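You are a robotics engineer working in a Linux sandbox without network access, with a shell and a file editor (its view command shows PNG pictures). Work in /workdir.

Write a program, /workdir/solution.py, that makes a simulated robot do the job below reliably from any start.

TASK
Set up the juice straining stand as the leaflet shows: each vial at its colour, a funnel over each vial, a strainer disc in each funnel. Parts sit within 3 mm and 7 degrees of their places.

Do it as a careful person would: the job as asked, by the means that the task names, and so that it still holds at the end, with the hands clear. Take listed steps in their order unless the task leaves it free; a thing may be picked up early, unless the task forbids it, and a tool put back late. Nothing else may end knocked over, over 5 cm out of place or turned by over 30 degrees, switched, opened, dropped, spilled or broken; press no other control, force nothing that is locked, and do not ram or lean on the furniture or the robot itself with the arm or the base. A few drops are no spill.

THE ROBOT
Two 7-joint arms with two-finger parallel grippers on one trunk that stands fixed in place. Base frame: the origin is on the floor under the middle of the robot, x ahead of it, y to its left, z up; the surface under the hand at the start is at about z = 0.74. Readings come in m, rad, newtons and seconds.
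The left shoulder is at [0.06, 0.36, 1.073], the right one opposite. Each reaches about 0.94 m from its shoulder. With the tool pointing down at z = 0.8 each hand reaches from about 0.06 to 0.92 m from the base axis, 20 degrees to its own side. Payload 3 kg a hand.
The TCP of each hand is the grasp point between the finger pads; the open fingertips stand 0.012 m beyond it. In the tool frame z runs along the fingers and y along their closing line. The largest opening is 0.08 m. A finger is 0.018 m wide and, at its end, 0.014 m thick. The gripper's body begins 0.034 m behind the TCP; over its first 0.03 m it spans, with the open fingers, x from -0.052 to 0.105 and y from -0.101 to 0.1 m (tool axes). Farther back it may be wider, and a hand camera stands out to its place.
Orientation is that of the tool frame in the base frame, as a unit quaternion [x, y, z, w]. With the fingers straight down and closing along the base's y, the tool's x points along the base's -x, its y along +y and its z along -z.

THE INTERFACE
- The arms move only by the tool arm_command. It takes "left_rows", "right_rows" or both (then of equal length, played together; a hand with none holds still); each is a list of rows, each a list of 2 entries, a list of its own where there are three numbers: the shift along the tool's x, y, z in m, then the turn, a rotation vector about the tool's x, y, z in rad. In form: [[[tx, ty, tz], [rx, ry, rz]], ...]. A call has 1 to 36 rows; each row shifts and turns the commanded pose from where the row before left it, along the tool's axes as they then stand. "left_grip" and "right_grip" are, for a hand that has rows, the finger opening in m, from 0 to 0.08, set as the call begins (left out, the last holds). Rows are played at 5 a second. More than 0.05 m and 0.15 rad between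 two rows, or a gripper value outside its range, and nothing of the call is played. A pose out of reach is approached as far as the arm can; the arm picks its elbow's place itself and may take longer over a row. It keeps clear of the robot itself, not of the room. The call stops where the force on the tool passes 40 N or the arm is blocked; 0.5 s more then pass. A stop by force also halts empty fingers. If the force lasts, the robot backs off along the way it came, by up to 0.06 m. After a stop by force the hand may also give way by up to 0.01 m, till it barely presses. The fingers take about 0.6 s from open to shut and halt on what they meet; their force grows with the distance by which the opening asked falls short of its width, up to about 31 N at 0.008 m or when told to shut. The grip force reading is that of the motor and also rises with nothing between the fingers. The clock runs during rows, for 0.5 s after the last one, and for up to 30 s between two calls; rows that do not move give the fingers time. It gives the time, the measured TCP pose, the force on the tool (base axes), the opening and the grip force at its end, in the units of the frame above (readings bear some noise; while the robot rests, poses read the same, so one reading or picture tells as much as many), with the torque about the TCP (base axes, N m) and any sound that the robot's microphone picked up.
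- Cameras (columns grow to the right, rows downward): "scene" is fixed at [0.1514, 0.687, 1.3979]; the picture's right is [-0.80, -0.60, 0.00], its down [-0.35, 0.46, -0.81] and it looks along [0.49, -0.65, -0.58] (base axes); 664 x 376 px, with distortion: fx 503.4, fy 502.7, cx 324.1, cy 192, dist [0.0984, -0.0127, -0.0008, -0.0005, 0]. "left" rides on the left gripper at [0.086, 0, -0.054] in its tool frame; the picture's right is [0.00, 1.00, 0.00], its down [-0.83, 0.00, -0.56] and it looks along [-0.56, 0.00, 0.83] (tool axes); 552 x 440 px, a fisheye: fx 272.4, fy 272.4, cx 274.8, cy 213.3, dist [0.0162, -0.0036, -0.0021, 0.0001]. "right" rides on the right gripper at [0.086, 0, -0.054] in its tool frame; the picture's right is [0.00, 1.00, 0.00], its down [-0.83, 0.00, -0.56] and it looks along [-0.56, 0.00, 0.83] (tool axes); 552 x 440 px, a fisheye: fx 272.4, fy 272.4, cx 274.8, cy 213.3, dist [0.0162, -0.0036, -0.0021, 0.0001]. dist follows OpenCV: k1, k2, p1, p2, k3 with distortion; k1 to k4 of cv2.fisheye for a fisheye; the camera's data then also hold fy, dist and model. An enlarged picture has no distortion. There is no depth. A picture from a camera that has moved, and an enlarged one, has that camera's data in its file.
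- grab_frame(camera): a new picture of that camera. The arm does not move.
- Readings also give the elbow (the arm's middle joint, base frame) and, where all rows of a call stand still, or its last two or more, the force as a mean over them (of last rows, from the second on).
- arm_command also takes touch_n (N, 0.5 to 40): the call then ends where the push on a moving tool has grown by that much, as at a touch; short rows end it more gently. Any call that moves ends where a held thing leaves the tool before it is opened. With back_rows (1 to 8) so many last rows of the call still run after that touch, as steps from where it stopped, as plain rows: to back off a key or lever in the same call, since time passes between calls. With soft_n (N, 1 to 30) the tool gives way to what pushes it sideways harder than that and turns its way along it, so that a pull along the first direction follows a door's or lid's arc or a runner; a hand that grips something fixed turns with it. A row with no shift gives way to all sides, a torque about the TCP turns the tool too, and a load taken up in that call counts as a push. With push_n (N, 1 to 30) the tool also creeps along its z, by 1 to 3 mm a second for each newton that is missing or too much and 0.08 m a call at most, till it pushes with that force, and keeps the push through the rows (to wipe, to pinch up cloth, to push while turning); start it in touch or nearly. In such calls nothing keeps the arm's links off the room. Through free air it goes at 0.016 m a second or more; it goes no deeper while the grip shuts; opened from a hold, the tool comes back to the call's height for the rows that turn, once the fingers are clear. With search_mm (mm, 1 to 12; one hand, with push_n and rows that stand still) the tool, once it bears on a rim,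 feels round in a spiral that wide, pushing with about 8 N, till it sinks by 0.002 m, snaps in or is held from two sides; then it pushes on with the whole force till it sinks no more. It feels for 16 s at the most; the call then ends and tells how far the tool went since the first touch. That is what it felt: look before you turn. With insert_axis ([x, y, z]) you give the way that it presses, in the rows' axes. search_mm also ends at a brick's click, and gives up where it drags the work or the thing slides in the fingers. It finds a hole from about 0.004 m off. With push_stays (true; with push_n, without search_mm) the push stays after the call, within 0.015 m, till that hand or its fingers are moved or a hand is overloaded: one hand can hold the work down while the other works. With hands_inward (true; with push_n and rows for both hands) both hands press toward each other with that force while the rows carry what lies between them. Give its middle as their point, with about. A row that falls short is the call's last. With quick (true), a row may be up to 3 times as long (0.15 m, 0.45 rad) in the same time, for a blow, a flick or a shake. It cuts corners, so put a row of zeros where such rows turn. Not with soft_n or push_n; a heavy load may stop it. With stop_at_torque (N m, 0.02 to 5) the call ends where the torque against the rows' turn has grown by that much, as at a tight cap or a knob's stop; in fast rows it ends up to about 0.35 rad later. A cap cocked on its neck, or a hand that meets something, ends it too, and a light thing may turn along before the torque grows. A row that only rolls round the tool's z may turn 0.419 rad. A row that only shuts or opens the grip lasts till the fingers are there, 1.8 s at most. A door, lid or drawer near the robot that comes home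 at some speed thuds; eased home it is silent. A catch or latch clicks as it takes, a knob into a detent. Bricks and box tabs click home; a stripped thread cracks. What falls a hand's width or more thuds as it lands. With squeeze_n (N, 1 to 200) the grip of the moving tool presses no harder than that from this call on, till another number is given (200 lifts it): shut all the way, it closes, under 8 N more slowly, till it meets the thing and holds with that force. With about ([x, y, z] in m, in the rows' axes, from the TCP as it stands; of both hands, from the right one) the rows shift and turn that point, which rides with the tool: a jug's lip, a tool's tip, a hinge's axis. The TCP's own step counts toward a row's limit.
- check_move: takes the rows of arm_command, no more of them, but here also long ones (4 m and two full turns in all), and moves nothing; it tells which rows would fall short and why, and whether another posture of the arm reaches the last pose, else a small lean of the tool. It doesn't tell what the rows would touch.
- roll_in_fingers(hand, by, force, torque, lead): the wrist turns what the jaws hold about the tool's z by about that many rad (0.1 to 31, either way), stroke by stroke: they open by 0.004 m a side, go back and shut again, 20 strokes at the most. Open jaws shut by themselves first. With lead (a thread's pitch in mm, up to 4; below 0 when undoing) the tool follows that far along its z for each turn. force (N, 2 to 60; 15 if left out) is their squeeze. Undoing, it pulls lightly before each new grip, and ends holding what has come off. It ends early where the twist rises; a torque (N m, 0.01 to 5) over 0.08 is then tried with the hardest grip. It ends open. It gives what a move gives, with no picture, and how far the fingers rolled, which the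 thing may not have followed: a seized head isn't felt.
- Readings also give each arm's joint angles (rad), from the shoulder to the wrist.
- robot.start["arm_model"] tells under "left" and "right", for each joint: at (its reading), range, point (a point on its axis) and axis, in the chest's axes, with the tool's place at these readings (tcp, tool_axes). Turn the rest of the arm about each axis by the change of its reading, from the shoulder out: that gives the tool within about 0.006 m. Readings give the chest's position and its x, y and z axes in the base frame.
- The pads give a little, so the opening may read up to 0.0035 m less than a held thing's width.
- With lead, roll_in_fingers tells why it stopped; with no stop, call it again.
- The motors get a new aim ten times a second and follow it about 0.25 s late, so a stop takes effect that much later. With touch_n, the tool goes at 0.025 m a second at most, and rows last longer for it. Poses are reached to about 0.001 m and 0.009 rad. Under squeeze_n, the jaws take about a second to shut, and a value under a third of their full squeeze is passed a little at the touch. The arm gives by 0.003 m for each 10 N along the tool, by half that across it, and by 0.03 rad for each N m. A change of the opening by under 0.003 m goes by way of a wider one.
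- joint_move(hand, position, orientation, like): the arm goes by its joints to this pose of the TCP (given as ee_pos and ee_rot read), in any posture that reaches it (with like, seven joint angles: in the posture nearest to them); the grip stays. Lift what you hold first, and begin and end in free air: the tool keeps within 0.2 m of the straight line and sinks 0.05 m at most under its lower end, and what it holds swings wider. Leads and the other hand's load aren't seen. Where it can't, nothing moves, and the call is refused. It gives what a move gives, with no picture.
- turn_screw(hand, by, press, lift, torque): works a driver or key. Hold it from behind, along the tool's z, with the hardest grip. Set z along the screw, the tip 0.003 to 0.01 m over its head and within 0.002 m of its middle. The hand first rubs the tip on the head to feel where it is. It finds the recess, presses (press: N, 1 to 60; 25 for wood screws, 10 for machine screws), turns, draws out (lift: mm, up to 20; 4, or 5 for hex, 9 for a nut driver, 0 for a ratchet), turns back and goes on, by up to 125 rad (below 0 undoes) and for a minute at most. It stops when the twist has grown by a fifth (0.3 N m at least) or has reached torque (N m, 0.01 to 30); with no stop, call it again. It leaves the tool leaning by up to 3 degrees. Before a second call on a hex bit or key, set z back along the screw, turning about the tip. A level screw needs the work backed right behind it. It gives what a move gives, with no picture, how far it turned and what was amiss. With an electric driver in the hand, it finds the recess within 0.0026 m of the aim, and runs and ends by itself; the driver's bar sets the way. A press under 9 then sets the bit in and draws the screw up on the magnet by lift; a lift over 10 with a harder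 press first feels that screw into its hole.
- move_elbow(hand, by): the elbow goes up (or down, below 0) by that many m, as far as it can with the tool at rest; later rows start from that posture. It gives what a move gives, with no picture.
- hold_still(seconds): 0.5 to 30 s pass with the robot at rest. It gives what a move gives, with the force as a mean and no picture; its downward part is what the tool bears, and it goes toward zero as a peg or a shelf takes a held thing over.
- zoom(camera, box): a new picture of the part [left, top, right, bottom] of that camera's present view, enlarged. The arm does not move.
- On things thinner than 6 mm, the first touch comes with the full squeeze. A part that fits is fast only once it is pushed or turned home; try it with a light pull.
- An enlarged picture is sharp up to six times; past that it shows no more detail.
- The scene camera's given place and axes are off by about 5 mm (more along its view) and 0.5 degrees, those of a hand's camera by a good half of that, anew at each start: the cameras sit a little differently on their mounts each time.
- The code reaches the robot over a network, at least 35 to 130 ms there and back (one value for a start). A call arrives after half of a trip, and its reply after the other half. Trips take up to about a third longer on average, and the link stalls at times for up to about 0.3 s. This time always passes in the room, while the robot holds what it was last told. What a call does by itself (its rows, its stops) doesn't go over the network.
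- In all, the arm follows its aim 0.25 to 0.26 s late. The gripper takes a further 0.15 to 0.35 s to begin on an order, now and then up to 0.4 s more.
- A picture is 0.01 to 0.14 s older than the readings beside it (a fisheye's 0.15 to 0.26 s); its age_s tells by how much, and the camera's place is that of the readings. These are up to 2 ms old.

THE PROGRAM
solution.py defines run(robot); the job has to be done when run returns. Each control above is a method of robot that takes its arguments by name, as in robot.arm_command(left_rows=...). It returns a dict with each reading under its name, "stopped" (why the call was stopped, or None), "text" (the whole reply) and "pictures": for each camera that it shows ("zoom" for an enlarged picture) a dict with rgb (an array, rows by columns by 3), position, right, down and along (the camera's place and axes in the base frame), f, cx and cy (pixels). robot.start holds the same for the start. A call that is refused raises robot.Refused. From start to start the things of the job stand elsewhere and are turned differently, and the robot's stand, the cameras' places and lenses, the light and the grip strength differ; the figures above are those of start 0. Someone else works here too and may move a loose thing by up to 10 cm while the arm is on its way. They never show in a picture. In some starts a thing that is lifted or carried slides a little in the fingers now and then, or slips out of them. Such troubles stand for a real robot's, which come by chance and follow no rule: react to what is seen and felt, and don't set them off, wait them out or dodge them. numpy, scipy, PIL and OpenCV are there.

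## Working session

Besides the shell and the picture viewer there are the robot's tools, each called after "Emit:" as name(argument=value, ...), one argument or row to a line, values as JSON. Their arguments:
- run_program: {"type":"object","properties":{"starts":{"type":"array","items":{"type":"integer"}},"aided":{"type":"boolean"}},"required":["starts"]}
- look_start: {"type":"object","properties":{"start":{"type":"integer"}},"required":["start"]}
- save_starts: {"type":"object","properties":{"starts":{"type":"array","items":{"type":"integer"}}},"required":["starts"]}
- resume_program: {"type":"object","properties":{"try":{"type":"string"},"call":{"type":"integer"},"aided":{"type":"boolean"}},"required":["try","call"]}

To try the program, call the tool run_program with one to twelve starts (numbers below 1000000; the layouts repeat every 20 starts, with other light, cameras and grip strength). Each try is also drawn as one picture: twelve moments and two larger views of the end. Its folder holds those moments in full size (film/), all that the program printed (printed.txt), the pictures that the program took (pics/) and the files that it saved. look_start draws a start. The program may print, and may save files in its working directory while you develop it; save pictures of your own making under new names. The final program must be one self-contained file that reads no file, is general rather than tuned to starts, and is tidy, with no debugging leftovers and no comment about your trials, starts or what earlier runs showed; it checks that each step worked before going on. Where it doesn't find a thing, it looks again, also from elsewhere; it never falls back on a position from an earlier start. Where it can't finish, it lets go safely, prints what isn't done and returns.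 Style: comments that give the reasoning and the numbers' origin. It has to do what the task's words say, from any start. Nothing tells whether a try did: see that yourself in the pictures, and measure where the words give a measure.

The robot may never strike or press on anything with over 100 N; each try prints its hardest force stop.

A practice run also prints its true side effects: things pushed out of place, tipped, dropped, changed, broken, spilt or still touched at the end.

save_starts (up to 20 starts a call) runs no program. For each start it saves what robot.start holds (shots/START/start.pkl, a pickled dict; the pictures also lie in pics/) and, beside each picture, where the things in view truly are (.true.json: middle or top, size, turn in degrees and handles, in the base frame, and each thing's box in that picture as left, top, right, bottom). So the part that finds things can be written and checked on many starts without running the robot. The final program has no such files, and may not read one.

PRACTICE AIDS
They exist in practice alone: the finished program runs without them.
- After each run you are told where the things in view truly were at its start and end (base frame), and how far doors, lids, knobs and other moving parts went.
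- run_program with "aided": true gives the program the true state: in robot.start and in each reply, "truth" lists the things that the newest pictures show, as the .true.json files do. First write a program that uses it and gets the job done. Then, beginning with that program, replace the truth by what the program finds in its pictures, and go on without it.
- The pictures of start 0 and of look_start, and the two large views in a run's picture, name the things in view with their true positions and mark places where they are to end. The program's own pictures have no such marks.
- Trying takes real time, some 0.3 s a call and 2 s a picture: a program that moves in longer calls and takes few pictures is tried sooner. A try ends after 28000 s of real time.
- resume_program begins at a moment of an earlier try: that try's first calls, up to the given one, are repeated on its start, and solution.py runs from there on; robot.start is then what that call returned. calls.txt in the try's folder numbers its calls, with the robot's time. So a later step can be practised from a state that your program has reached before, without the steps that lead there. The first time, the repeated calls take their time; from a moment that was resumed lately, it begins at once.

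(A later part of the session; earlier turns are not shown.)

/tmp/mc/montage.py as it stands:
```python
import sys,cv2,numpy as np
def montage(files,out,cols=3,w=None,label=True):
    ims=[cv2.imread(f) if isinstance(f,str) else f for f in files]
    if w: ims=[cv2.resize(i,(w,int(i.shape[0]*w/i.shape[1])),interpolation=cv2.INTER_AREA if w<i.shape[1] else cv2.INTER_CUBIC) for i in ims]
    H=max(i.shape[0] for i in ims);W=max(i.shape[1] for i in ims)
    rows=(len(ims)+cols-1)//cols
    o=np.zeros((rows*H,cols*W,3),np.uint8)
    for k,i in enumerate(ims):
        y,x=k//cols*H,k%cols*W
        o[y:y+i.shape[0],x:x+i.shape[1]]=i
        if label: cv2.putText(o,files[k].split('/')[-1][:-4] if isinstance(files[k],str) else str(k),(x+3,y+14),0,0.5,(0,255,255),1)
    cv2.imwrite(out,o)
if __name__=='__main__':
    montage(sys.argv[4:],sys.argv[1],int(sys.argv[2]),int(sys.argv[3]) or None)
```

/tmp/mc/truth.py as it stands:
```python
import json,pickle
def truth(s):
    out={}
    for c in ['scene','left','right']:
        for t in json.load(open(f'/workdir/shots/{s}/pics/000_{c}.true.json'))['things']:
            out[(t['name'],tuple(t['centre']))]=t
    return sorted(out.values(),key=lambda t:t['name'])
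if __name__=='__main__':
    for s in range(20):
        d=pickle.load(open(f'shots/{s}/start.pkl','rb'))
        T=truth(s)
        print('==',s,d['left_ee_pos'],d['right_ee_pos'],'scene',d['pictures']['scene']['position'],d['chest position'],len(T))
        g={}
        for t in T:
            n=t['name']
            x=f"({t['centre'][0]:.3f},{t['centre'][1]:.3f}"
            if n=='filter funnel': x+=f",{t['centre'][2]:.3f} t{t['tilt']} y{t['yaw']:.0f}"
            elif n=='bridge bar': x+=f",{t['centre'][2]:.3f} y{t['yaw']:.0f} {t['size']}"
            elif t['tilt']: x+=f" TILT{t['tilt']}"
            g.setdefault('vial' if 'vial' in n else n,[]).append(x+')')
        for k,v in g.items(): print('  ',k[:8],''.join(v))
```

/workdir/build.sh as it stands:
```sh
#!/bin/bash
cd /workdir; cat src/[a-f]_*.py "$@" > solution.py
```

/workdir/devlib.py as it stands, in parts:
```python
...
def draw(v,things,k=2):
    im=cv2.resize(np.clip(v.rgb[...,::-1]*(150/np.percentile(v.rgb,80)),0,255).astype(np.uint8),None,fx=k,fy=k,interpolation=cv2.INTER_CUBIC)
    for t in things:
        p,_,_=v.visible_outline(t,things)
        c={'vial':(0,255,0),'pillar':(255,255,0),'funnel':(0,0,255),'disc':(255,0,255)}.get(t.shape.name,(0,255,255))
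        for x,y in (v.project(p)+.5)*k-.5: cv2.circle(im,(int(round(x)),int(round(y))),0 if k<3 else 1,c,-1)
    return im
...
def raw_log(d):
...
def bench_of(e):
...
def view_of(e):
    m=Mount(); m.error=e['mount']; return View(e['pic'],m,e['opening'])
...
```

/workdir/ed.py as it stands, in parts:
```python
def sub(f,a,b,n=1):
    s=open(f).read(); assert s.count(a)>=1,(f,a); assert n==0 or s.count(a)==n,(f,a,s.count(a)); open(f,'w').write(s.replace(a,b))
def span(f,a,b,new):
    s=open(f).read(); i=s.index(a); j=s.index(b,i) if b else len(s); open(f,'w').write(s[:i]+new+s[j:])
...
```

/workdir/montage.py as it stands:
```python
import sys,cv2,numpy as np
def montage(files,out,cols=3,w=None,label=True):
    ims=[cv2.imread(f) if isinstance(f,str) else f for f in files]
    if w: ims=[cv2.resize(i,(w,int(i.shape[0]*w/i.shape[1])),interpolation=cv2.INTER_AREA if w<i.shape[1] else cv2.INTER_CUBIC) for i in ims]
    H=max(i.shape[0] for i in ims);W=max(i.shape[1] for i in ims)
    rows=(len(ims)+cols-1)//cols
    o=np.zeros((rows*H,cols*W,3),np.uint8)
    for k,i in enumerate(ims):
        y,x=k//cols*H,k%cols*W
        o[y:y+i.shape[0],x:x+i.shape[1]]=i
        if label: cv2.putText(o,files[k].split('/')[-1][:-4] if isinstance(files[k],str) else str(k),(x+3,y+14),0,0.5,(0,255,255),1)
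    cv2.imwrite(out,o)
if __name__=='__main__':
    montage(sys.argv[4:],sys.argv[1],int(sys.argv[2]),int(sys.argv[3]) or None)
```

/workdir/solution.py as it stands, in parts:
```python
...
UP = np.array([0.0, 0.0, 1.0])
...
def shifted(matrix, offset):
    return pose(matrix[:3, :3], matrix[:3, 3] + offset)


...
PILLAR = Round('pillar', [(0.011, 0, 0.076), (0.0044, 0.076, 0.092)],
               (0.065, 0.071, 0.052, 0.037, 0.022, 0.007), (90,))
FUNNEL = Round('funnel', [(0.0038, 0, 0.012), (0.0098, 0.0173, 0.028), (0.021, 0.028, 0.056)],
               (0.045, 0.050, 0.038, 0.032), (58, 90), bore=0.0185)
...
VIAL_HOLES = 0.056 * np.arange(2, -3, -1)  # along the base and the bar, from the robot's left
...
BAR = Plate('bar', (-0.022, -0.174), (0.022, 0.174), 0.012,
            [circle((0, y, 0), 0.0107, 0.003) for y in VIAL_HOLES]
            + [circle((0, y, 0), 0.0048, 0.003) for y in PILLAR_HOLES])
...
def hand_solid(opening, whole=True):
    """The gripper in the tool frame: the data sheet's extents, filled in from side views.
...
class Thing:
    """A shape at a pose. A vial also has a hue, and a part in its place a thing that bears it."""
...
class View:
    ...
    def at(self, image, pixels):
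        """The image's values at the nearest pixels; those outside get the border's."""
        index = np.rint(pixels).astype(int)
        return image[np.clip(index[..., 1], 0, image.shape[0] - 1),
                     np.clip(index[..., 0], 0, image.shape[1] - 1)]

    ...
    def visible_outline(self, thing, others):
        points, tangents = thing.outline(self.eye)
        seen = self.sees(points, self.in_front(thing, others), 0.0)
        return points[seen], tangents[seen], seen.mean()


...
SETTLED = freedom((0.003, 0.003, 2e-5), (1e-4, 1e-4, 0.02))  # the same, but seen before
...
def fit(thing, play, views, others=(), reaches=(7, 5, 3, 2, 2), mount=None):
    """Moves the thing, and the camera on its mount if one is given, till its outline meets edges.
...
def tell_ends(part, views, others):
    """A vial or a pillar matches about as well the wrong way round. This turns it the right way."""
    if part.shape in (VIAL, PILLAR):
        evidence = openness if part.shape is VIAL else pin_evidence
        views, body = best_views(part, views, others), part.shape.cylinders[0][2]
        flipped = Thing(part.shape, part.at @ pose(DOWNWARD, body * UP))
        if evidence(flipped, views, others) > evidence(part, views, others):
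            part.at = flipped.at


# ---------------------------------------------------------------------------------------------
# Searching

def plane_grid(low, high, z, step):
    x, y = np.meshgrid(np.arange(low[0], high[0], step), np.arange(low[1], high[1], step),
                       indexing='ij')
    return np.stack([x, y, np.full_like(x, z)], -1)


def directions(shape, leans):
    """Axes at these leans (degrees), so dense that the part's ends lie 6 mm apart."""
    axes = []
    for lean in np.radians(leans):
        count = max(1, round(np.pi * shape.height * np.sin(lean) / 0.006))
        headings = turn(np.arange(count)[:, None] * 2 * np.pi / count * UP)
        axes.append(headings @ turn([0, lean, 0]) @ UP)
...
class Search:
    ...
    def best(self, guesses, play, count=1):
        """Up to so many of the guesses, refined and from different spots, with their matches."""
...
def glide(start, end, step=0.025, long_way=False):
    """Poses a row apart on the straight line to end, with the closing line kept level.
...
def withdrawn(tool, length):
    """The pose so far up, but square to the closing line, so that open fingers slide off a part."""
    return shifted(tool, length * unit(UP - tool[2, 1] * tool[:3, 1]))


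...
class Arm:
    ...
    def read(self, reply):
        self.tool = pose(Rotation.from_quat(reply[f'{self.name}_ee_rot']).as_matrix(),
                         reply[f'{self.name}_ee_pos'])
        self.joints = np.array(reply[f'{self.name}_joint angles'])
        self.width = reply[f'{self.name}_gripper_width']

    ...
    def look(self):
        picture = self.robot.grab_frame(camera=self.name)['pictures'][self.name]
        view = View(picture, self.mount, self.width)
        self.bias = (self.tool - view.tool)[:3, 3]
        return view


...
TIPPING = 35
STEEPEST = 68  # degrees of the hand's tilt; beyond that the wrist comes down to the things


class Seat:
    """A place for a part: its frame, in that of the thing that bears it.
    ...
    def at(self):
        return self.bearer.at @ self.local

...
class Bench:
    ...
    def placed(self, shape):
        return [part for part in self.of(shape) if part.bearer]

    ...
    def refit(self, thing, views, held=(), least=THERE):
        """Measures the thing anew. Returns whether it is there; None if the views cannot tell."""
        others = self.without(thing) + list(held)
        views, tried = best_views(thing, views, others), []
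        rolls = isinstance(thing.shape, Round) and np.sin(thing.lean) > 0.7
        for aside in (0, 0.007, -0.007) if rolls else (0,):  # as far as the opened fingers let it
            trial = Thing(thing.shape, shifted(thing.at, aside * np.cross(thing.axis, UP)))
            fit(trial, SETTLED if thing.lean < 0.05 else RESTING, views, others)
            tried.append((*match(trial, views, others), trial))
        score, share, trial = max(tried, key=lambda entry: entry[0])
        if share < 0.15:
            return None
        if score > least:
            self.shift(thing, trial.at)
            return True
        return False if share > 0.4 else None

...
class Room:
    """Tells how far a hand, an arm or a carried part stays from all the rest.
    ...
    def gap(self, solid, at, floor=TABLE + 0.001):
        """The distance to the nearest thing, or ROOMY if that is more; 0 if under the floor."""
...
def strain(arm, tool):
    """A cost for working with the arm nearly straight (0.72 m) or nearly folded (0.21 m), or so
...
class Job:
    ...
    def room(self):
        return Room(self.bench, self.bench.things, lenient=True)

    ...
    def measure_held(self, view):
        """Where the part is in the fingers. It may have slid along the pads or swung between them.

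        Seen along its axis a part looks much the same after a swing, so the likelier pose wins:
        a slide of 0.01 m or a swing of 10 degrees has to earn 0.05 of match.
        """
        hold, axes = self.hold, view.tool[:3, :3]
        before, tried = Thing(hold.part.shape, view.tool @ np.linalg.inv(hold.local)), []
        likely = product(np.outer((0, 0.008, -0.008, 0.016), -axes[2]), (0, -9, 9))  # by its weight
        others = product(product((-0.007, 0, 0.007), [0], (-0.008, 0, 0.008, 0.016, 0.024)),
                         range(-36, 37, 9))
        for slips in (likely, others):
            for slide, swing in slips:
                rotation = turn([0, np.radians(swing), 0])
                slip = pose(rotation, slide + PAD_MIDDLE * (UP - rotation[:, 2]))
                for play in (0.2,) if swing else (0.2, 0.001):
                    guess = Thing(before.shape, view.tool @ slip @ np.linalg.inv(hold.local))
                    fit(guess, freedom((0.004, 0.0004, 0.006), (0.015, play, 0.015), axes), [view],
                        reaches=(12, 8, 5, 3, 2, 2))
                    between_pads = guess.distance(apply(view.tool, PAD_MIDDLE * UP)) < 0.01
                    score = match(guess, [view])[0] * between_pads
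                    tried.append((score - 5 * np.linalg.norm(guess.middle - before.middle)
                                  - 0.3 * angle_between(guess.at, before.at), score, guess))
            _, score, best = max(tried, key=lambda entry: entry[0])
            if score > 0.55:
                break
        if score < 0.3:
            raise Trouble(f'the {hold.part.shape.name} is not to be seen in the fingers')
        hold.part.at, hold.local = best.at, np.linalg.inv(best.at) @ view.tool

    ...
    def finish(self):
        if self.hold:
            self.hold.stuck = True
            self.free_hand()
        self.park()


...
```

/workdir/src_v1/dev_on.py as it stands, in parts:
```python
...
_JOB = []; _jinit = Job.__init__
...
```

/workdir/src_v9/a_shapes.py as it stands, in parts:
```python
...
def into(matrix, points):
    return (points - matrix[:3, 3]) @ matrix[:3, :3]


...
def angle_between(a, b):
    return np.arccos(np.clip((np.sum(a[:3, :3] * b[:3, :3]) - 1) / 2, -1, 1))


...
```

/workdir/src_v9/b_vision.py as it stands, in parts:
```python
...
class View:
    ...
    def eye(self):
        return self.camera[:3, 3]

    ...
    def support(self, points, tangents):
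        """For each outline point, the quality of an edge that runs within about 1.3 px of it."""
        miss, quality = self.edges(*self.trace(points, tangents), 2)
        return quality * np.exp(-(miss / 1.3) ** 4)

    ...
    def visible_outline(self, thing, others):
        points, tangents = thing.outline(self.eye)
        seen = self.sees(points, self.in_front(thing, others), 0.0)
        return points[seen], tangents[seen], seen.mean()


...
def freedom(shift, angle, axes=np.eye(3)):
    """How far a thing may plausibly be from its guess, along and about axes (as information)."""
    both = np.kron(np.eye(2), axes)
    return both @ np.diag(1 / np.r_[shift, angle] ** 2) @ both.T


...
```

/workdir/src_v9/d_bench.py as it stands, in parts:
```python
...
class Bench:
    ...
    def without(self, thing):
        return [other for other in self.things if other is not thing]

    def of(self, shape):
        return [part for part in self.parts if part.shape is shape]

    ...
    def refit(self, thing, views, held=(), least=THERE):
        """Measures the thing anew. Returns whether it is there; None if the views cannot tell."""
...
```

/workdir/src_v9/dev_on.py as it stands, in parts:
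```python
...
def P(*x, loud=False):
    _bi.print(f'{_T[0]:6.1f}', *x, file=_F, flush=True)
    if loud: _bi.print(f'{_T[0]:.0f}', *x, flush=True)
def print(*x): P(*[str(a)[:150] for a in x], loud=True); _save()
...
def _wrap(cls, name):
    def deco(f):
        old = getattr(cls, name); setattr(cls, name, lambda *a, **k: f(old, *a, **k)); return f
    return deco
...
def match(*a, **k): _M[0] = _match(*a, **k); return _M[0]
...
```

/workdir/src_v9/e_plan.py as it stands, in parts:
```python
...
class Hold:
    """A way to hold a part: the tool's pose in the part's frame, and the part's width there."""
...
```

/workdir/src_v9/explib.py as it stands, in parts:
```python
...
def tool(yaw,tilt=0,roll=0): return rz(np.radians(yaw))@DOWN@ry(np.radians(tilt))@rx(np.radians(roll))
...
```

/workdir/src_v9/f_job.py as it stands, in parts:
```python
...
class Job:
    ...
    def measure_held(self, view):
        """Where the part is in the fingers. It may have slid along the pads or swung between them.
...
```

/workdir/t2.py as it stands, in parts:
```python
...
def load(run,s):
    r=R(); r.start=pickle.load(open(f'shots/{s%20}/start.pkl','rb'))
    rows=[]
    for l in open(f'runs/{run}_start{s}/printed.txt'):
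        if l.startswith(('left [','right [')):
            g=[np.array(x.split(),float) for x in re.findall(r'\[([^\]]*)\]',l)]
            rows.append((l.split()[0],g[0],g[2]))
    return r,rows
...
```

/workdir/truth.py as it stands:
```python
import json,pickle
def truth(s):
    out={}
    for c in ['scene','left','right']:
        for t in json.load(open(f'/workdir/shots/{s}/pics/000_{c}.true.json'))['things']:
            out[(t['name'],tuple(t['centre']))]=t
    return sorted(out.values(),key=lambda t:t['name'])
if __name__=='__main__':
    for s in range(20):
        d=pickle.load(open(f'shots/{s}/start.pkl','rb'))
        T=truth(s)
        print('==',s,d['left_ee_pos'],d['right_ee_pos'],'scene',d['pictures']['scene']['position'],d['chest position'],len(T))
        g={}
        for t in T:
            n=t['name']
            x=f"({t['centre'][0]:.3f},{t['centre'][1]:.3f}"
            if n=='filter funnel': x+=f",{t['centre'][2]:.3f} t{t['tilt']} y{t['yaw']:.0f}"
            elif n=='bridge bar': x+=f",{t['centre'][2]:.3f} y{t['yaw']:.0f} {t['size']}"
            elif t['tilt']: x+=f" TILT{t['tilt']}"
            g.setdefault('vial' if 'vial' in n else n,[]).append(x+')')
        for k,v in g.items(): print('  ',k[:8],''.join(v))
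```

```bash
cd /workdir; cat > e21.py <<'EOF'
from ed import *
sub(B,"return points[seen], tangents[seen], seen.mean()","return points[seen], tangents[seen], seen.sum() / max(len(seen), 1)")
sub(D,"""STEEPEST = 68  # degrees of the hand's tilt; beyond that the wrist comes down to the things
""","""STEEPEST = 68  # degrees of the hand's tilt; beyond that the wrist comes down to the things
# The bar matches almost as well one hole further on, so it is fitted from all along its length.
LENGTHWISE = 0.014 * np.arange(-8, 9)  # a quarter of the holes' spacing apart
""")
span(D,"        rolls = isinstance(thing.shape, Round)","            fit(trial, SETTLED","""        offsets = np.zeros((1, 3))
        if thing.shape is BAR and not thing.bearer:
            offsets = np.outer(LENGTHWISE, thing.at[:3, 1])
        elif isinstance(thing.shape, Round) and np.sin(thing.lean) > 0.7:
            # It may have rolled as far as the opened fingers let it.
            offsets = np.outer((0, 0.007, -0.007), np.cross(thing.axis, UP))
        for offset in offsets:
            trial = Thing(thing.shape, shifted(thing.at, offset))
""")
span(F,"        Seen along its axis a part looks much","        others = product(product((-0.007","""        Seen along its axis a round part looks much the same after a swing, so the likelier pose
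        wins: a slide of 0.01 m or a swing of 10 degrees has to earn 0.05 of match.
        \"\"\"
        hold, axes = self.hold, view.tool[:3, :3]
        before, tried = Thing(hold.part.shape, view.tool @ np.linalg.inv(hold.local)), []
        slides, price = np.outer((0, 0.008, -0.008, 0.016), -axes[2]), 5  # by its weight
        if before.shape is BAR:
            slides, price = np.outer(LENGTHWISE, hold.local[1, :3]), 0.2
        likely = product(slides, (0, -9, 9))
""")
sub(F,"tried.append((score - 5 * np.linalg.norm(guess.middle - before.middle)","tried.append((score - price * np.linalg.norm(guess.middle - before.middle)")
EOF
python e21.py && ./build.sh && awk 'length>100' solution.py; python lint.py solution.py; cat src/dev_on.py; ls runs | tail -30 | tr '\n' ' '; du -sh runs; df -h /workdir | tail -1
```

```text
unused def run
2332 lines


import pickle as _pk, time as _time, sys as _sys, builtins as _bi
np.set_printoptions(precision=4, suppress=True, linewidth=220)
_LOG = []; _T = [0]; _JOB = []; _M = [None]; _F = open('dbg.txt', 'w'); _T0 = _time.time()
def P(*x, loud=False):
    _bi.print(f'{_T[0]:6.1f}', *x, file=_F, flush=True)
    if loud: _bi.print(f'{_T[0]:.0f}', *x, flush=True)
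def print(*x): P(*[str(a)[:150] for a in x], loud=True); _save()
def _yt(T): return f'{np.degrees(np.arctan2(-T[0,1],T[1,1])):.0f}/{np.degrees(np.arctan2(T[2,0],-T[2,2])):.0f}'
def _mm(v): return '(' + ' '.join(f'{x*1e3:.1f}' for x in v) + ')'
def _th(t): return f'{t.shape.name} {t.middle.round(3)} lean {np.degrees(t.lean):.0f} hd {np.degrees(np.arctan2(t.axis[1],t.axis[0])):.0f}'
_L = open('log.pkl', 'wb')
def _save(): _L.flush()
def _wrap(cls, name):
    def deco(f):
        old = getattr(cls, name); setattr(cls, name, lambda *a, **k: f(old, *a, **k)); return f
    return deco
@_wrap(Arm, 'read')
def _(old, self, reply): old(self, reply); _T[0] = reply['time_s']; self.reply = reply
@_wrap(Job, '__init__')
def _(old, self, robot): old(self, robot); _JOB.append(self)
@_wrap(View, '__init__')
def _(old, self, picture, mount, opening):
    old(self, picture, mount, opening); self.n = len(_LOG); j = _JOB[0]
    _LOG.append(0); _pk.dump(dict(pic=dict(picture), opening=opening, mount=mount.error, cam=[a.mount for a in j.arms].index(mount), t=_T[0], hues=list(j.bench.label_hues), arm=j.arm and j.arm.name,
        arms=[(a.name, a.tool.copy(), a.joints.copy()) for a in j.arms],
        things=[(t.shape.name, t.at.copy(), t.hue, t.bearer is not None) for t in j.bench.things], held=[(j.hold.part.shape.name, j.hold.local.copy())] if j.hold else []), _L)
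_match = match
def match(*a, **k): _M[0] = _match(*a, **k); return _M[0]
@_wrap(Bench, 'refit')
def _(old, self, thing, views, *a, **k):
    m = thing.middle; r = old(self, thing, views, *a, **k)
    if thing in self.things and (r is False or _M[0][0] < .5 and r or np.linalg.norm(thing.middle - m) > .002):
        P('refit', _th(thing), _mm(thing.middle - m), f'sc {_M[0][0]:.2f} sh {_M[0][1]:.2f}', r, [v.n for v in views][-6:], 'placed' if thing.bearer else '')
    return r
@_wrap(Bench, 'admit')
def _(old, self, part, views):
    old(self, part, views); P('admit', _th(part), part in self.parts, '' if part.hue is None else f'hue {np.degrees(part.hue):.0f}', 'placed' if part.bearer else '')
@_wrap(Bench, 'suspects')
def _(old, self, views, *a):
    t = _time.time(); r = old(self, views, *a)
    if self.lacking(): P('suspects', a, f'{_time.time()-t:.0f}s views', [v.n for v in views], *[f'\n         {_th(g)} {s:.2f}' for g, s in r])
    return r
@_wrap(Bench, 'identify')
def _(old, self, guess, views):
    t = _time.time(); r = old(self, guess, views); P('identify', _th(guess), '->', _th(r[0]), f'{r[1]:.2f}', [v.n for v in views], f'{_time.time()-t:.0f}s', loud=True); return r
@_wrap(Job, 'find_parts')
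def _(old, self, views):
    old(self, views); b = self.bench
    P('found; lack', [s.name for s in b.lacking()], 'base', b.base.middle, 'rack', bool(b.rack), 'leaflet', bool(b.leaflet), f'real {_time.time()-_T0:.0f}'); _save()
@_wrap(Job, 'choose')
def _(old, self, tasks):
    t = _time.time(); plan = old(self, tasks)
    if plan: P('plan', _th(plan.hold.part), plan.arm.name, f'gap {plan.gap*1e3:.0f} {_yt(plan.pick)}>{_yt(plan.path[-1])} to', plan.seat.at[:3, 3].round(3), 'draw', _mm(plan.draw), f'{_time.time()-t:.0f}s')
    else: P('no plan for', [_th(p) for p in {p for p, _ in tasks}], f'{_time.time()-t:.0f}s')
    return plan
@_wrap(Arm, 'can_follow')
def _(old, self, path):
    r = old(self, path)
    if not r: P('  refused', self.name, path[-1][:3, 3].round(3), _yt(path[-1]))
    return r
@_wrap(Arm, 'feel')
def _(old, self, target, step, force):
    r = old(self, target, step, force)
    P('  feel', force, _mm(self.tool[:3, 3] - target[:3, 3]), f'{angle_between(self.tool,target)*1e3:.0f}mr F', r[self.name + '_wrist_force'], 'w', self.width, (r['stopped'] or '').split(': ')[-1][:44]); return r
@_wrap(Arm, 'command')
def _(old, self, rows, grip=None, **k):
    r = old(self, rows, grip, **k)
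    if 'search_mm' in k: P('  spiral', (r['stopped'] or '')[:200], loud=False)
    elif r['stopped'] and 'touch_n' not in k: P('  STOP', self.name, self.tool[:3, 3].round(3), r['stopped'][:200], self.joints, r[self.name + '_elbow'], 'F', r[self.name + '_wrist_force'])
    if 'sound' in r and r['sound']: P('  sound', r['sound'])
    return r
@_wrap(Job, 'measure_held')
def _(old, self, view):
    local = self.hold.local; old(self, view); d = np.linalg.inv(self.hold.local) @ local
    P('  held', f'view {view.n} sc {_match(self.hold.part,[view])[0]:.2f} slip', _mm(d[:3, 3]), np.degrees(Rotation.from_matrix(d[:3, :3]).as_rotvec()).round(1), 'w', self.arm.width)
@_wrap(Job, 'place')
def _(old, self, seat):
    part = self.hold.part; old(self, seat); P('placed', part.shape.name, _mm(part.at[:3, 3] - seat.at[:3, 3]), 'view', len(_LOG) - 1)
@_wrap(Job, 'centre')
def _(old, self):
    t = self.arm.tool; old(self); b = self.bench; part = self.hold.part
    P('  centre', f'sc {_M[0][0]:.2f} sh {_M[0][1]:.2f} off', _mm(b.off_centre(part)), 'moved', _mm((self.arm.tool - t)[:3, 3]), 'base', b.base.middle)
@_wrap(Job, 'inspect')
def _(old, self):
    n = len(_LOG); old(self); b = self.bench
    P('inspect', n, len(_LOG), *[p.shape.name[0] + _mm(b.off_centre(p)[:2]) for s in (BAR, FUNNEL, DISC) for p in sorted(b.placed(s), key=lambda p: -p.middle[1])], loud=bool(b.placed(DISC)))
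@_wrap(Job, 'push')
def _(old, self, part):
    P('push?', _th(part)); t = _time.time(); r = old(self, part); P('push', _th(part), r, loud=True); return r
@_wrap(Job, 'reach')
def _(old, self, arm, part, approach, opening, planned):
    if opening == 0: P('  push start', arm.name, planned[:3, 3].round(3), _yt(planned))
    return old(self, arm, part, approach, opening, planned)
@_wrap(Job, 'set_aside')
def _(old, self, part):
    P('aside?', _th(part)); s = _th(part); r = old(self, part); P('aside', s, '->', _th(part), r, loud=True); return r
_tell = tell_ends
def tell_ends(part, views, others):
    a = part.axis; _tell(part, views, others)
    if a @ part.axis < 0: P('flipped', _th(part), loud=True)
_run = run
def run(robot):
    try: _run(robot)
    finally: P('end', f'real {_time.time()-_T0:.0f}', loud=True); _save()
021_start156 021_start158 021_start159 021_start160 022_start158 023_start158 024_start161 024_start162 024_start163 024_start164 024_start165 024_start166 024_start167 024_start168 024_start169 024_start171 024_start172 024_start173 025_start174 025_start175 025_start176 025_start177 025_start178 025_start179 025_start180 025_start181 025_start182 025_start183 025_start190 025_start193 5.9G	runs
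/dev/vda        252G  7.5G   74G  10% /
```

```bash
cd /workdir; cat src/c_motion.py
```

```text
# ---------------------------------------------------------------------------------------------
# Arms

class Trouble(Exception):
    """A step did not go as planned. The job takes stock and tries again."""


STILL = [[0.0, 0.0, 0.0], [0.0, 0.0, 0.0]]
OPEN = 0.08


def glide(start, end, step=0.025, long_way=False):
    """Poses a row apart on the straight line to end, with the closing line kept level.

    The turn is a swing about the vertical, either way round, and a tilt in the tool's frame.
    """
    swing = np.angle(complex(*end[:2, 1]) / complex(*start[:2, 1]))
    if long_way:
        swing -= np.copysign(2 * np.pi, swing)
    tilt = Rotation.from_matrix(start[:3, :3].T @ turn(-swing * UP) @ end[:3, :3]).as_rotvec()
    shift = end[:3, 3] - start[:3, 3]
    count = int(max(np.linalg.norm(shift) / step, (abs(swing) + np.linalg.norm(tilt)) / 0.14)) + 1
    return [pose(turn(share * swing * UP) @ start[:3, :3] @ turn(share * tilt),
                 start[:3, 3] + share * shift) for share in np.arange(1, count + 1) / count]


def withdrawn(tool, length):
    """The pose so far up, but square to the closing line, so that open fingers slide off a part."""
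    return shifted(tool, length * unit(UP - tool[2, 1] * tool[:3, 1]))


def rows_along(start, path):
    steps = [np.linalg.inv(a) @ b for a, b in zip([start, *path], path)]
    return [[step[:3, 3].tolist(), Rotation.from_matrix(step[:3, :3]).as_rotvec().tolist()]
            for step in steps]


class Arm:
    """One arm with its hand and camera. Every move is counted from the pose that it last read."""

    LIMB_RADIUS = 0.075
    ELBOW_RADIUS = 0.135  # its housing stands out to the sides

    def __init__(self, robot, name):
        self.robot, self.name = robot, name
        self.side = 1 if name == 'left' else -1
        model, chest = robot.start['arm_model'][name], np.array(robot.start['chest position'])
        self.home, self.limits = np.array(model['at']), np.array(model['range']).T
        self.axes, self.points = unit(np.array(model['axis'])), model['point'] + chest
        self.home_tool = pose(np.transpose(model['tool_axes']), model['tcp'] + chest)
        self.mount = Mount()
        self.bias = np.zeros(3)  # a reading of the tool's place less its place by the camera's data
        self.read(robot.start)

    def rest(self, wall):
        """A pose high up and to its own side, so that the other arm can pass under it."""
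        return pose(DOWNWARD, (0.50, max(0.42 * self.side, wall + 0.16), 1.20))

    def read(self, reply):
        self.tool = pose(Rotation.from_quat(reply[f'{self.name}_ee_rot']).as_matrix(),
                         reply[f'{self.name}_ee_pos'])
        self.joints = np.array(reply[f'{self.name}_joint angles'])
        self.width = reply[f'{self.name}_gripper_width']

    def is_at(self, target, shift, angle):
        return distance(self.tool, target) < shift and angle_between(self.tool, target) < angle

    def chain(self, joints):
        """The tool's pose, and each joint's point and axis, at these joint angles."""
        frame, points, axes = np.eye(4), [], []
        rotations = turn(self.axes * (joints - self.home)[:, None])
        for rotation, point, axis in zip(rotations, self.points, self.axes):
            frame = frame @ pose(rotation, point - rotation @ point)
            points.append(apply(frame, point))
            axes.append(frame[:3, :3] @ axis)
        return frame @ self.home_tool, np.array(points), np.array(axes)

    def foresee(self, joints, path, margin=0.06):
        """The joint angles at the path's end and the limbs' middles, elbow first, along it.

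        Like the robot, it moves the joints as little as it can. The result is None if that
        leads out of reach or brings a joint within the margin of its stop. A joint that is
        there already may stay.
        """
        low = np.minimum(self.limits[0] + margin, joints - 0.02)
        high = np.maximum(self.limits[1] - margin, joints + 0.02)
        limbs = []
        for target in path:
            for _ in range(8):
                tool, points, axes = self.chain(joints)
                twist = Rotation.from_matrix(target[:3, :3] @ tool[:3, :3].T).as_rotvec()
                error = np.r_[target[:3, 3] - tool[:3, 3], 0.2 * twist]
                if np.linalg.norm(error) < 5e-4:
                    break
                gain = np.vstack([np.cross(axes, tool[:3, 3] - points).T, 0.2 * axes.T])
                joints = joints + gain.T @ np.linalg.solve(gain @ gain.T + 1e-4 * np.eye(6), error)
            else:
                return None
            if np.any(joints < low) or np.any(joints > high):
                return None
            limbs.append([*np.linspace(points[3], points[4], 5), apply(tool, -0.21 * UP)])
        return joints, np.array(limbs)

    def stretch(self, tool):
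        """About how far the wrist would be from the shoulder. It is 0.207 m behind the TCP and
        0.088 m to the side, which it turns to the shoulder."""
        x, y, z = into(tool, self.points[0])
        return np.hypot(np.hypot(x, y) - 0.088, z + 0.207)

    def can_follow(self, path):
        """Asks the robot, which also knows its own body, about at most 36 poses of the path."""
        chosen = np.unique(np.linspace(0, len(path) - 1, 36).round().astype(int))
        rows = rows_along(self.tool, [path[i] for i in chosen])
        try:
            reply = self.robot.check_move(**{f'{self.name}_rows': rows})
        except self.robot.Refused:
            return False
        return 'short' not in reply['text']

    def command(self, rows, grip=None, **options):
        """Plays the rows and returns the reply of the last call, which may be a stopped one."""
        if grip is not None:
            options[f'{self.name}_grip'] = float(grip)
        for first in range(0, len(rows), 36):
            reply = self.robot.arm_command(**{f'{self.name}_rows': rows[first:first + 36]},
                                           **options)
            self.read(reply)
            if reply['stopped']:
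                break
        return reply

    def follow(self, path, grip=None):
        """Goes along the path through free air. Two still rows let the lagging arm catch up."""
        reply = self.command(rows_along(self.tool, path) + [STILL] * 2, grip)
        if reply['stopped'] or not self.is_at(path[-1], 0.012, 0.06):
            raise Trouble(f"the {self.name} hand did not arrive: {reply['stopped']}")

    def settle(self, target):
        """Friction leaves the tool about 1 mm off; a few more nudges bring it within 0.3 mm."""
        for _ in range(3):
            if self.is_at(target, 0.0003, 0.01):
                break
            self.follow(glide(self.tool, target))

    def feel(self, target, step, force):
        """Goes toward the target in rows of this length till the push grows by so many newtons."""
        return self.command(rows_along(self.tool, glide(self.tool, target, step)) + [STILL],
                            touch_n=force)

    def grip(self, opening):
        self.command([STILL], opening)

    def better_posture(self, wall):
        """The usual joint angles for this pose if the elbow has wandered 0.03 m off, or None.

        They are no better if they bring the elbow to the wall.
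        """
        for long_way in (False, True):
            foreseen = self.foresee(self.home, glide(self.home_tool, self.tool, 0.05, long_way))
            if foreseen and abs(foreseen[0][6] - self.joints[6]) < 2:  # wound the same way
                elbow, usual = (self.chain(joints)[1][3] for joints in (self.joints, foreseen[0]))
                clear = usual[1] > min(wall + self.ELBOW_RADIUS, elbow[1])
                return foreseen[0] if clear and np.linalg.norm(elbow - usual) > 0.03 else None
        return None

    def tuck_elbow(self):
        """Raises the elbow, with the tool at rest, if it hangs out to the side of the wall."""
        shoulder, elbow, wrist = self.chain(self.joints)[1][[0, 3, 5]]
        if np.cross(wrist - shoulder, elbow - shoulder)[2] < 0:
            self.read(self.robot.move_elbow(hand=self.name, by=0.1))

    def take_posture(self, tool, joints):
        """Moves by the joints. False if the robot finds no way; then nothing has moved."""
        orientation = Rotation.from_matrix(tool[:3, :3]).as_quat()
        try:
            self.read(self.robot.joint_move(hand=self.name, position=tool[:3, 3].tolist(),
                                            orientation=orientation.tolist(), like=joints.tolist()))
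        except self.robot.Refused:
            return False
        return True

    def look(self):
        picture = self.robot.grab_frame(camera=self.name)['pictures'][self.name]
        view = View(picture, self.mount, self.width)
        self.bias = (self.tool - view.tool)[:3, 3]
        return view
```

```bash
cd /workdir; export OMP_NUM_THREADS=1 OPENBLAS_NUM_THREADS=1; cat > t75.py <<'EOF'
from devlib import *
runs=sorted(os.path.basename(d) for p in sys.argv[1:] for d in glob.glob(f'runs/{p}*'))
for d in runs:
    L=raw_log(d); out=[]
    for i,e in enumerate(L):
        if e['held'] and e['held'][0][0]=='bar' and not any(t[0]=='bar' for t in e['things']):
            v=view_of(e); J=Job.__new__(Job); l=e['held'][0][1]
            J.hold=Hold(Thing(BAR,np.eye(4)),l.copy(),.044); t=time.time()
            try:
                J.measure_held(v); dd=np.linalg.inv(J.hold.local)@l
                out.append(f"H{i}: x{into(v.tool,J.hold.part.middle)[0]*1e3:.0f} d{np.linalg.norm(dd[:3,3])*1e3:.1f} a{np.degrees(angle_between(dd,np.eye(4))):.1f} s{match(J.hold.part,[v])[0]:.2f} {time.time()-t:.1f}s")
            except Trouble as x: out.append(f'H{i}: {x}')
    n=0; worst=0
    for i,e in enumerate(L):
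        if any(t[0]=='bar' and not t[3] for t in e['things']):
            B=bench_of(e); bar=B.of(BAR)[0]; p=e['pic']['position']
            if np.linalg.norm(bar.middle-p)>.4: continue
            v=view_of(e)
            if v.visible_outline(bar,B.things)[2]<=.6: continue
            m=bar.middle; r=B.refit(bar,[v]); n+=1; mv=np.linalg.norm(bar.middle-m); worst=max(worst,mv)
            if r is not True or mv>.004: out.append(f'R{i}: {r} {mv*1e3:.0f}')
    print(d,n,f'{worst*1e3:.1f}',*out,sep=' | ',flush=True)
EOF
(python t75.py 024 > /tmp/a.txt &  python t75.py 025 > /tmp/b.txt; wait); cat /tmp/a.txt /tmp/b.txt
```

```text
024_start161 | 19 | 1.1 | H45: x-0 d0.6 a0.3 s0.82 0.6s
024_start162 | 16 | 0.6 | H55: x-0 d0.5 a0.3 s0.80 0.6s | R50: False 0
024_start163 | 15 | 0.8 | H48: x14 d0.5 a0.2 s0.83 0.6s
024_start164 | 22 | 1.6 | H51: x0 d0.2 a0.3 s0.79 0.6s
024_start165 | 15 | 2.0 | H46: x1 d0.9 a0.4 s0.82 0.6s
024_start166 | 13 | 0.8 | H48: x-1 d0.5 a0.6 s0.80 0.6s
024_start167 | 18 | 1.2 | H13: x2 d1.0 a0.3 s0.79 0.6s | H65: x-1 d0.5 a0.3 s0.81 0.6s
024_start168 | 15 | 1.4 | H45: x29 d1.0 a0.3 s0.84 0.6s
024_start169 | 13 | 1.3 | H48: x1 d0.5 a0.3 s0.86 0.5s
024_start171 | 12 | 2.2 | H68: x1 d0.8 a0.5 s0.82 0.5s
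024_start172 | 19 | 2.2 | H48: x0 d0.9 a0.2 s0.81 0.6s
024_start173 | 21 | 55.9 | H65: x32 d0.6 a0.4 s0.84 0.5s | R26: True 56
025_start174 | 15 | 1.8 | H45: x0 d0.4 a0.2 s0.85 0.6s
025_start175 | 10 | 1.2 | H45: x2 d0.8 a0.4 s0.85 0.6s
025_start176 | 14 | 2.1 | H48: x1 d0.7 a0.4 s0.83 0.6s
025_start177 | 24 | 56.7 | H13: x-1 d0.8 a0.2 s0.82 0.5s | H48: x85 d84.8 a2.5 s0.83 0.6s | H49: x26 d18.1 a7.4 s0.48 1.8s | H50: x84 d76.1 a0.6 s0.71 0.6s | H51: x27 d19.4 a6.7 s0.63 0.6s | H52: x-105 d114.4 a10.5 s0.79 0.6s | H53: x79 d76.1 a6.3 s0.78 0.6s | H54: x80 d56.2 a0.2 s0.83 0.6s | H60: x-0 d0.3 a0.3 s0.84 0.6s | H74: x-1 d0.6 a0.1 s0.83 0.6s | R55: True 56 | R56: True 56 | R57: True 56 | R58: True 57 | R59: True 56
025_start178 | 18 | 1.0 | H49: x15 d0.7 a0.3 s0.87 0.6s
025_start179 | 22 | 2.2 | H55: x56 d56.3 a0.5 s0.80 0.6s
025_start180 | 37 | 1.2 | H93: x1 d0.4 a0.4 s0.83 0.6s
025_start181 | 20 | 56.6 | H61: x57 d56.4 a0.2 s0.84 0.6s | R19: True 57
025_start182 | 15 | 112.0 | H63: x-1 d0.4 a0.3 s0.78 0.5s | R47: True 112
025_start183 | 13 | 1.2 | H48: x15 d0.4 a0.2 s0.84 0.7s
025_start190 | 15 | 2.2 | H16: x2 d0.9 a0.5 s0.82 0.5s | H51: x-1 d0.7 a0.5 s0.80 0.6s
025_start193 | 16 | 56.3 | H55: x15 d0.1 a0.4 s0.78 0.5s | R23: True 56 | R42: True 56 | R43: True 56
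```

```bash
cd /workdir; export OMP_NUM_THREADS=1 OPENBLAS_NUM_THREADS=1; cat > t76.py <<'EOF'
from devlib import *
runs=sorted(os.path.basename(d) for p in sys.argv[1:] for d in glob.glob(f'runs/{p}*'))
def ev(t,v,O):
    p,tg,_=v.visible_outline(t,O)
    if len(p)<4: return np.zeros(0)
    return v.support(p,tg)
R=[]
for d in runs:
    L=raw_log(d)
    for i,e in enumerate(L):
        if e['held'] and e['held'][0][0]=='bar' and not any(t[0]=='bar' for t in e['things']):
            v=view_of(e); l=e['held'][0][1]; at=v.tool@np.linalg.inv(l); S=[]
            for s in np.arange(-8,9)*.014:
                t=Thing(BAR,shifted(at,s*at[:3,1])); fit(t,freedom((0.004, 0.0004, 0.006), (0.015, .2, 0.015), v.tool[:3,:3]),[v],reaches=(12,8,5,3,2,2))
                S.append((into(at,t.middle)[1],ev(t,v,[])))
            R.append((d,i,'H',S))
        elif any(t[0]=='bar' and not t[3] for t in e['things']):
            B=bench_of(e); bar=B.of(BAR)[0]; p=e['pic']['position']
            if np.linalg.norm(bar.middle-p)>.4: continue
            v=view_of(e); O=B.without(bar)
            if v.visible_outline(bar,B.things)[2]<=.6: continue
            at=bar.at; S=[]
            for s in np.arange(-8,9)*.014:
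                t=Thing(BAR,shifted(at,s*at[:3,1])); fit(t,SETTLED,[v],O); S.append((into(at,t.middle)[1],ev(t,v,O)))
            R.append((d,i,'R',S))
pickle.dump(R,open(f'/tmp/t76_{sys.argv[1]}.pkl','wb'))
EOF
(python t76.py 024 &  python t76.py 025; wait); cat > t77.py <<'EOF'
import pickle,numpy as np
R=sum((pickle.load(open(f'/tmp/t76_{k}.pkl','rb')) for k in('024','025')),[])
for ch in (.25,.35,.45):
    M=[]
    for d,i,k,S in R:
        if d.endswith('177') and 47<i<60: continue
        E=[(y,(s-ch).sum(),len(s)) for y,s in S]
        t=max((e for y,e,n in E if abs(y)<.004),default=-99); o=max((e,y) for y,e,n in E if abs(y)>.01)
        M.append((round(t-o[0],1),d[-3:],i,k,round(t),round(o[1]*1e3)))
    M.sort(); print(ch,len(M),M[:7],'\n   H',[m for m in M if m[3]=='H'][:4])
for d,i,k,S in R:
    if d.endswith('177') and 47<i<60:
        E=sorted({(round((s-.25).sum()),round(y*1e3)) for y,s in S})[::-1]; print(i,k,E[:6])
EOF
python t77.py | sed 's/np.float[0-9]*//g'
```

```text
0.25 440 [((-13.8), '162', 50, 'R', -27, 101), ((-9.5), '193', 23, 'R', 85, 56), ((-3.2), '182', 47, 'R', 78, 56), ((-2.9), '167', 13, 'H', 56, 56), ((-2.9), '169', 48, 'H', 63, 56), ((-1.9), '173', 26, 'R', 97, 56), ((-1.9), '181', 61, 'H', 60, 56)] 
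   H [((-2.9), '167', 13, 'H', 56, 56), ((-2.9), '169', 48, 'H', 63, 56), ((-1.9), '181', 61, 'H', 60, 56), ((-1.6), '179', 55, 'H', 49, -56)]
0.35 440 [((-20.0), '162', 50, 'R', -44, 113), ((-13.0), '193', 23, 'R', 66, 56), ((-6.1), '182', 47, 'R', 60, 56), ((-4.8), '173', 26, 'R', 78, 56), ((-2.7), '167', 13, 'H', 46, 56), ((-2.7), '169', 48, 'H', 53, 56), ((-1.7), '181', 61, 'H', 50, 56)] 
   H [((-2.7), '167', 13, 'H', 46, 56), ((-2.7), '169', 48, 'H', 53, 56), ((-1.7), '181', 61, 'H', 50, 56), ((-1.5), '179', 55, 'H', 40, -56)]
0.45 440 [((-26.9), '162', 50, 'R', -61, 113), ((-16.5), '193', 23, 'R', 46, 56), ((-9.7), '182', 47, 'R', 42, 112), ((-7.7), '173', 26, 'R', 60, 56), ((-2.5), '167', 13, 'H', 35, 56), ((-2.5), '169', 48, 'H', 42, 56), ((-1.5), '181', 61, 'H', 39, 56)] 
   H [((-2.5), '167', 13, 'H', 35, 56), ((-2.5), '169', 48, 'H', 42, 56), ((-1.5), '181', 61, 'H', 39, 56), ((-1.4), '179', 55, 'H', 31, -56)]
48 H [(67, -85), (57, 27), (57, -29), (42, 83), (19, -40), (18, 72)]
49 H [(13, -29), (10, -85), (8, 84), (8, 27), (6, -96), (5, 70)]
50 H [(56, -76), (43, 36), (41, -20), (29, 93), (27, -81), (19, 31)]
51 H [(5, -28), (4, -46), (3, -98), (-2, -72), (-3, 28), (-3, 13)]
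52 H [(32, -71), (31, 90), (23, -57), (20, -83), (20, -97), (16, -15)]
53 H [(67, -76), (18, -95), (-4, -74), (-8, -116), (-9, -15), (-14, -5)]
54 H [(71, -56), (61, 0), (54, 56), (40, 112), (38, -112), (22, -35)]
55 R [(75, -56), (55, 0), (46, 56), (36, -112), (31, 112), (24, -67)]
56 R [(156, -56), (100, 0), (95, -112), (66, 56), (50, -69), (47, -36)]
57 R [(167, -56), (108, -112), (103, 0), (64, 56), (51, -68), (48, -36)]
58 R [(152, -57), (150, -57), (100, -113), (95, -1), (58, 55), (42, -46)]
59 R [(90, -56), (68, 0), (56, 56), (52, -112), (33, 112), (25, -71)]
```

```bash
cd /workdir; export OMP_NUM_THREADS=1 OPENBLAS_NUM_THREADS=1; cat > t78.py <<'EOF'
from devlib import *
ims=[]
for d,i in (('024_start169',48),('025_start177',48),('025_start193',23),('025_start182',47)):
    e=raw_log(d)[i]; v=view_of(e)
    if e['held']: t=Thing(BAR,v.tool@np.linalg.inv(e['held'][0][1])) if e['held'][0][0]=='bar' else None
    if not e['held'] or t is None: t=bench_of(e).of(BAR)[0]
    ims.append(draw(v,[t],1))
cv2.imwrite('view/a.png',np.vstack([np.hstack(ims[:2]),np.hstack(ims[2:])]))
EOF
python t78.py
```

```text
(no output)
```

View /workdir/view/a.png

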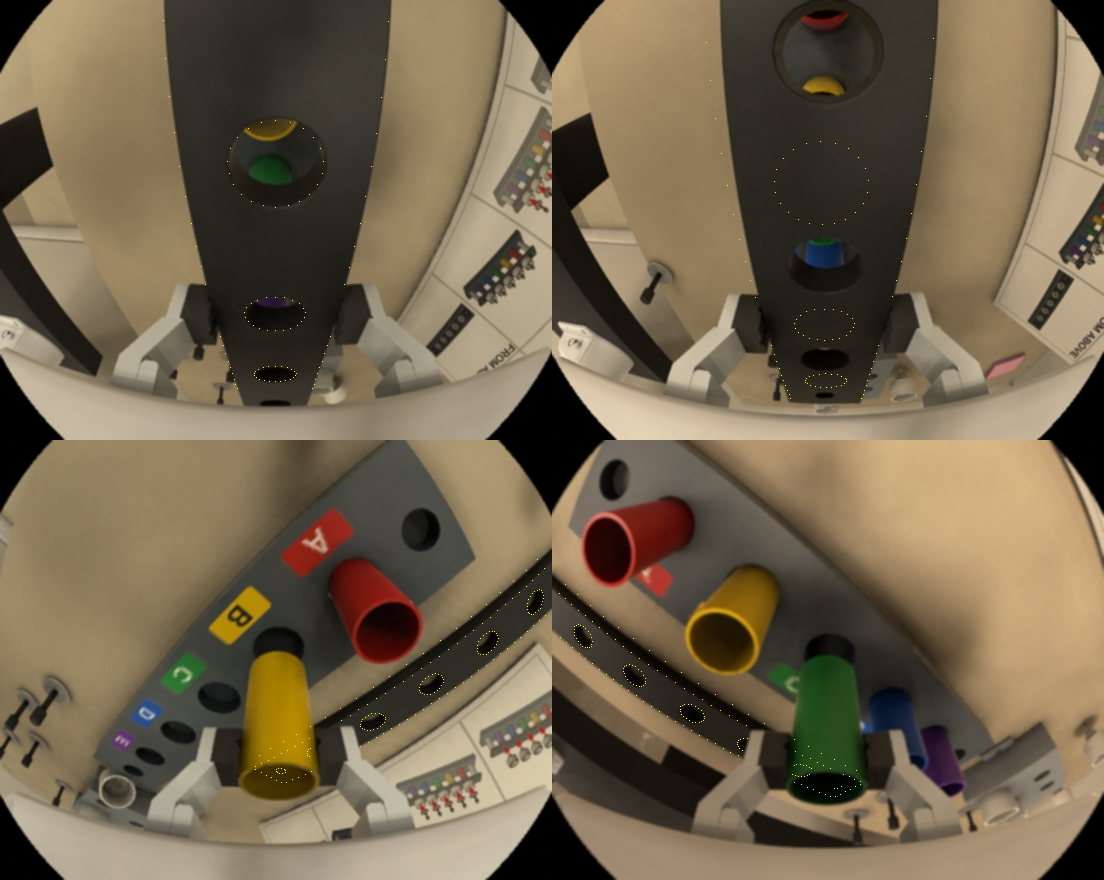

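```bash
cd /workdir; cp src_v9/[a-f]_*.py src/; cat > e21.py <<'EOF'
from ed import *
sub(B,"return points[seen], tangents[seen], seen.mean()","return points[seen], tangents[seen], seen.sum() / max(len(seen), 1)")
sub(B,"""            part.at = flipped.at

""","""            part.at = flipped.at


def count_holes(bar, view, others):
    \"\"\"The bar matches about as well some holes further on. This sets it right by its ends.

    An end in sight adds some 50 outline points; without one the bar stays where it is thought to be.
    \"\"\"
    def evidence(shift):
        trial = Thing(BAR, shifted(bar.at, shift * bar.at[:3, 1]))
        fit(trial, SETTLED, [view], others, (3, 2, 2))
        points, tangents, _ = view.visible_outline(trial, others)
        edges = (view.support(points, tangents) - 0.25).sum() if len(points) >= 4 else 0
        return edges + 5 * (shift == 0)

    bar.at = shifted(bar.at, max(VIAL_HOLES, key=evidence) * bar.at[:3, 1])

""")
span(F,"        likely = product(np.outer((0, 0.008","        others = product(product((-0.007","""        slides = list(np.outer((0, 0.008, -0.008, 0.016), -axes[2]))  # by its weight
        if before.shape is BAR:  # or lengthwise, here by up to half the way from hole to hole
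            slides += list(np.outer((0.014, -0.014, 0.028, -0.028), hold.local[1, :3]))
""")
sub(F,"for slips in (likely, others):","for slips in (product(slides, (0, -9, 9)), others):")
sub(F,"""        hold.part.at, hold.local = best.at,""","""        if best.shape is BAR:  # only the resting hand has its ends in sight
            resting = next(arm for arm in self.arms if arm is not self.arm)
            count_holes(best, resting.look(), [Thing(hand_solid(hold.width), view.tool)])
        hold.part.at, hold.local = best.at,""")
EOF
python e21.py; cat > src/dev_slide.py <<'EOF'


_SL = []
@_wrap(Job, 'reach')
def _(old, self, arm, part, approach, opening, planned):
    if part.shape is BAR and opening and not _SL and len(self.bench.placed(PILLAR)) == 2:
        rng = np.random.default_rng(int(abs(planned[0, 3]) * 1e7)); room = Room(self.bench, self.bench.without(part))
        for _ in range(50):
            s = rng.uniform(-.11, .11); p = shifted(planned, s * part.at[:3, 1])
            if abs(s) > .02 and abs(into(part.at, p[:3, 3])[1]) < .11 and np.isfinite(strain(arm, p)) and all(room.gap(hand_solid(opening), t) > .006 for t in glide(withdrawn(planned, .05), withdrawn(p, .035), .01) + glide(withdrawn(p, .035), p, .01)):
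                planned = p; P('SLIDE', f'{s*1e3:.0f}', loud=True); break
        _SL.append(1)
    return old(self, arm, part, approach, opening, planned)
_count = count_holes
def count_holes(bar, view, others):
    m = bar.middle; _count(bar, view, others); P('count', view.n, f'{into(bar.at, m)[1]*1e3:.0f} grip at {into(bar.at, _JOB[0].arm.tool[:3,3])[1]*1e3:.0f}', loud=True)
@_wrap(Job, 'advance')
def _(old, self, step):
    if step is FUNNEL: raise SystemExit
    old(self, step)
_run2 = run
def run(robot):
    try: _run2(robot)
    except SystemExit: _JOB[0].finish()
EOF
./build.sh && awk 'length>100' solution.py; python lint.py solution.py; ./build.sh src/dev_on.py src/dev_slide.py; python -c "import ast;ast.parse(open('solution.py').read())"
```

```text
    An end in sight adds some 50 outline points; without one the bar stays where it is thought to be.
unused def run
2342 lines
```

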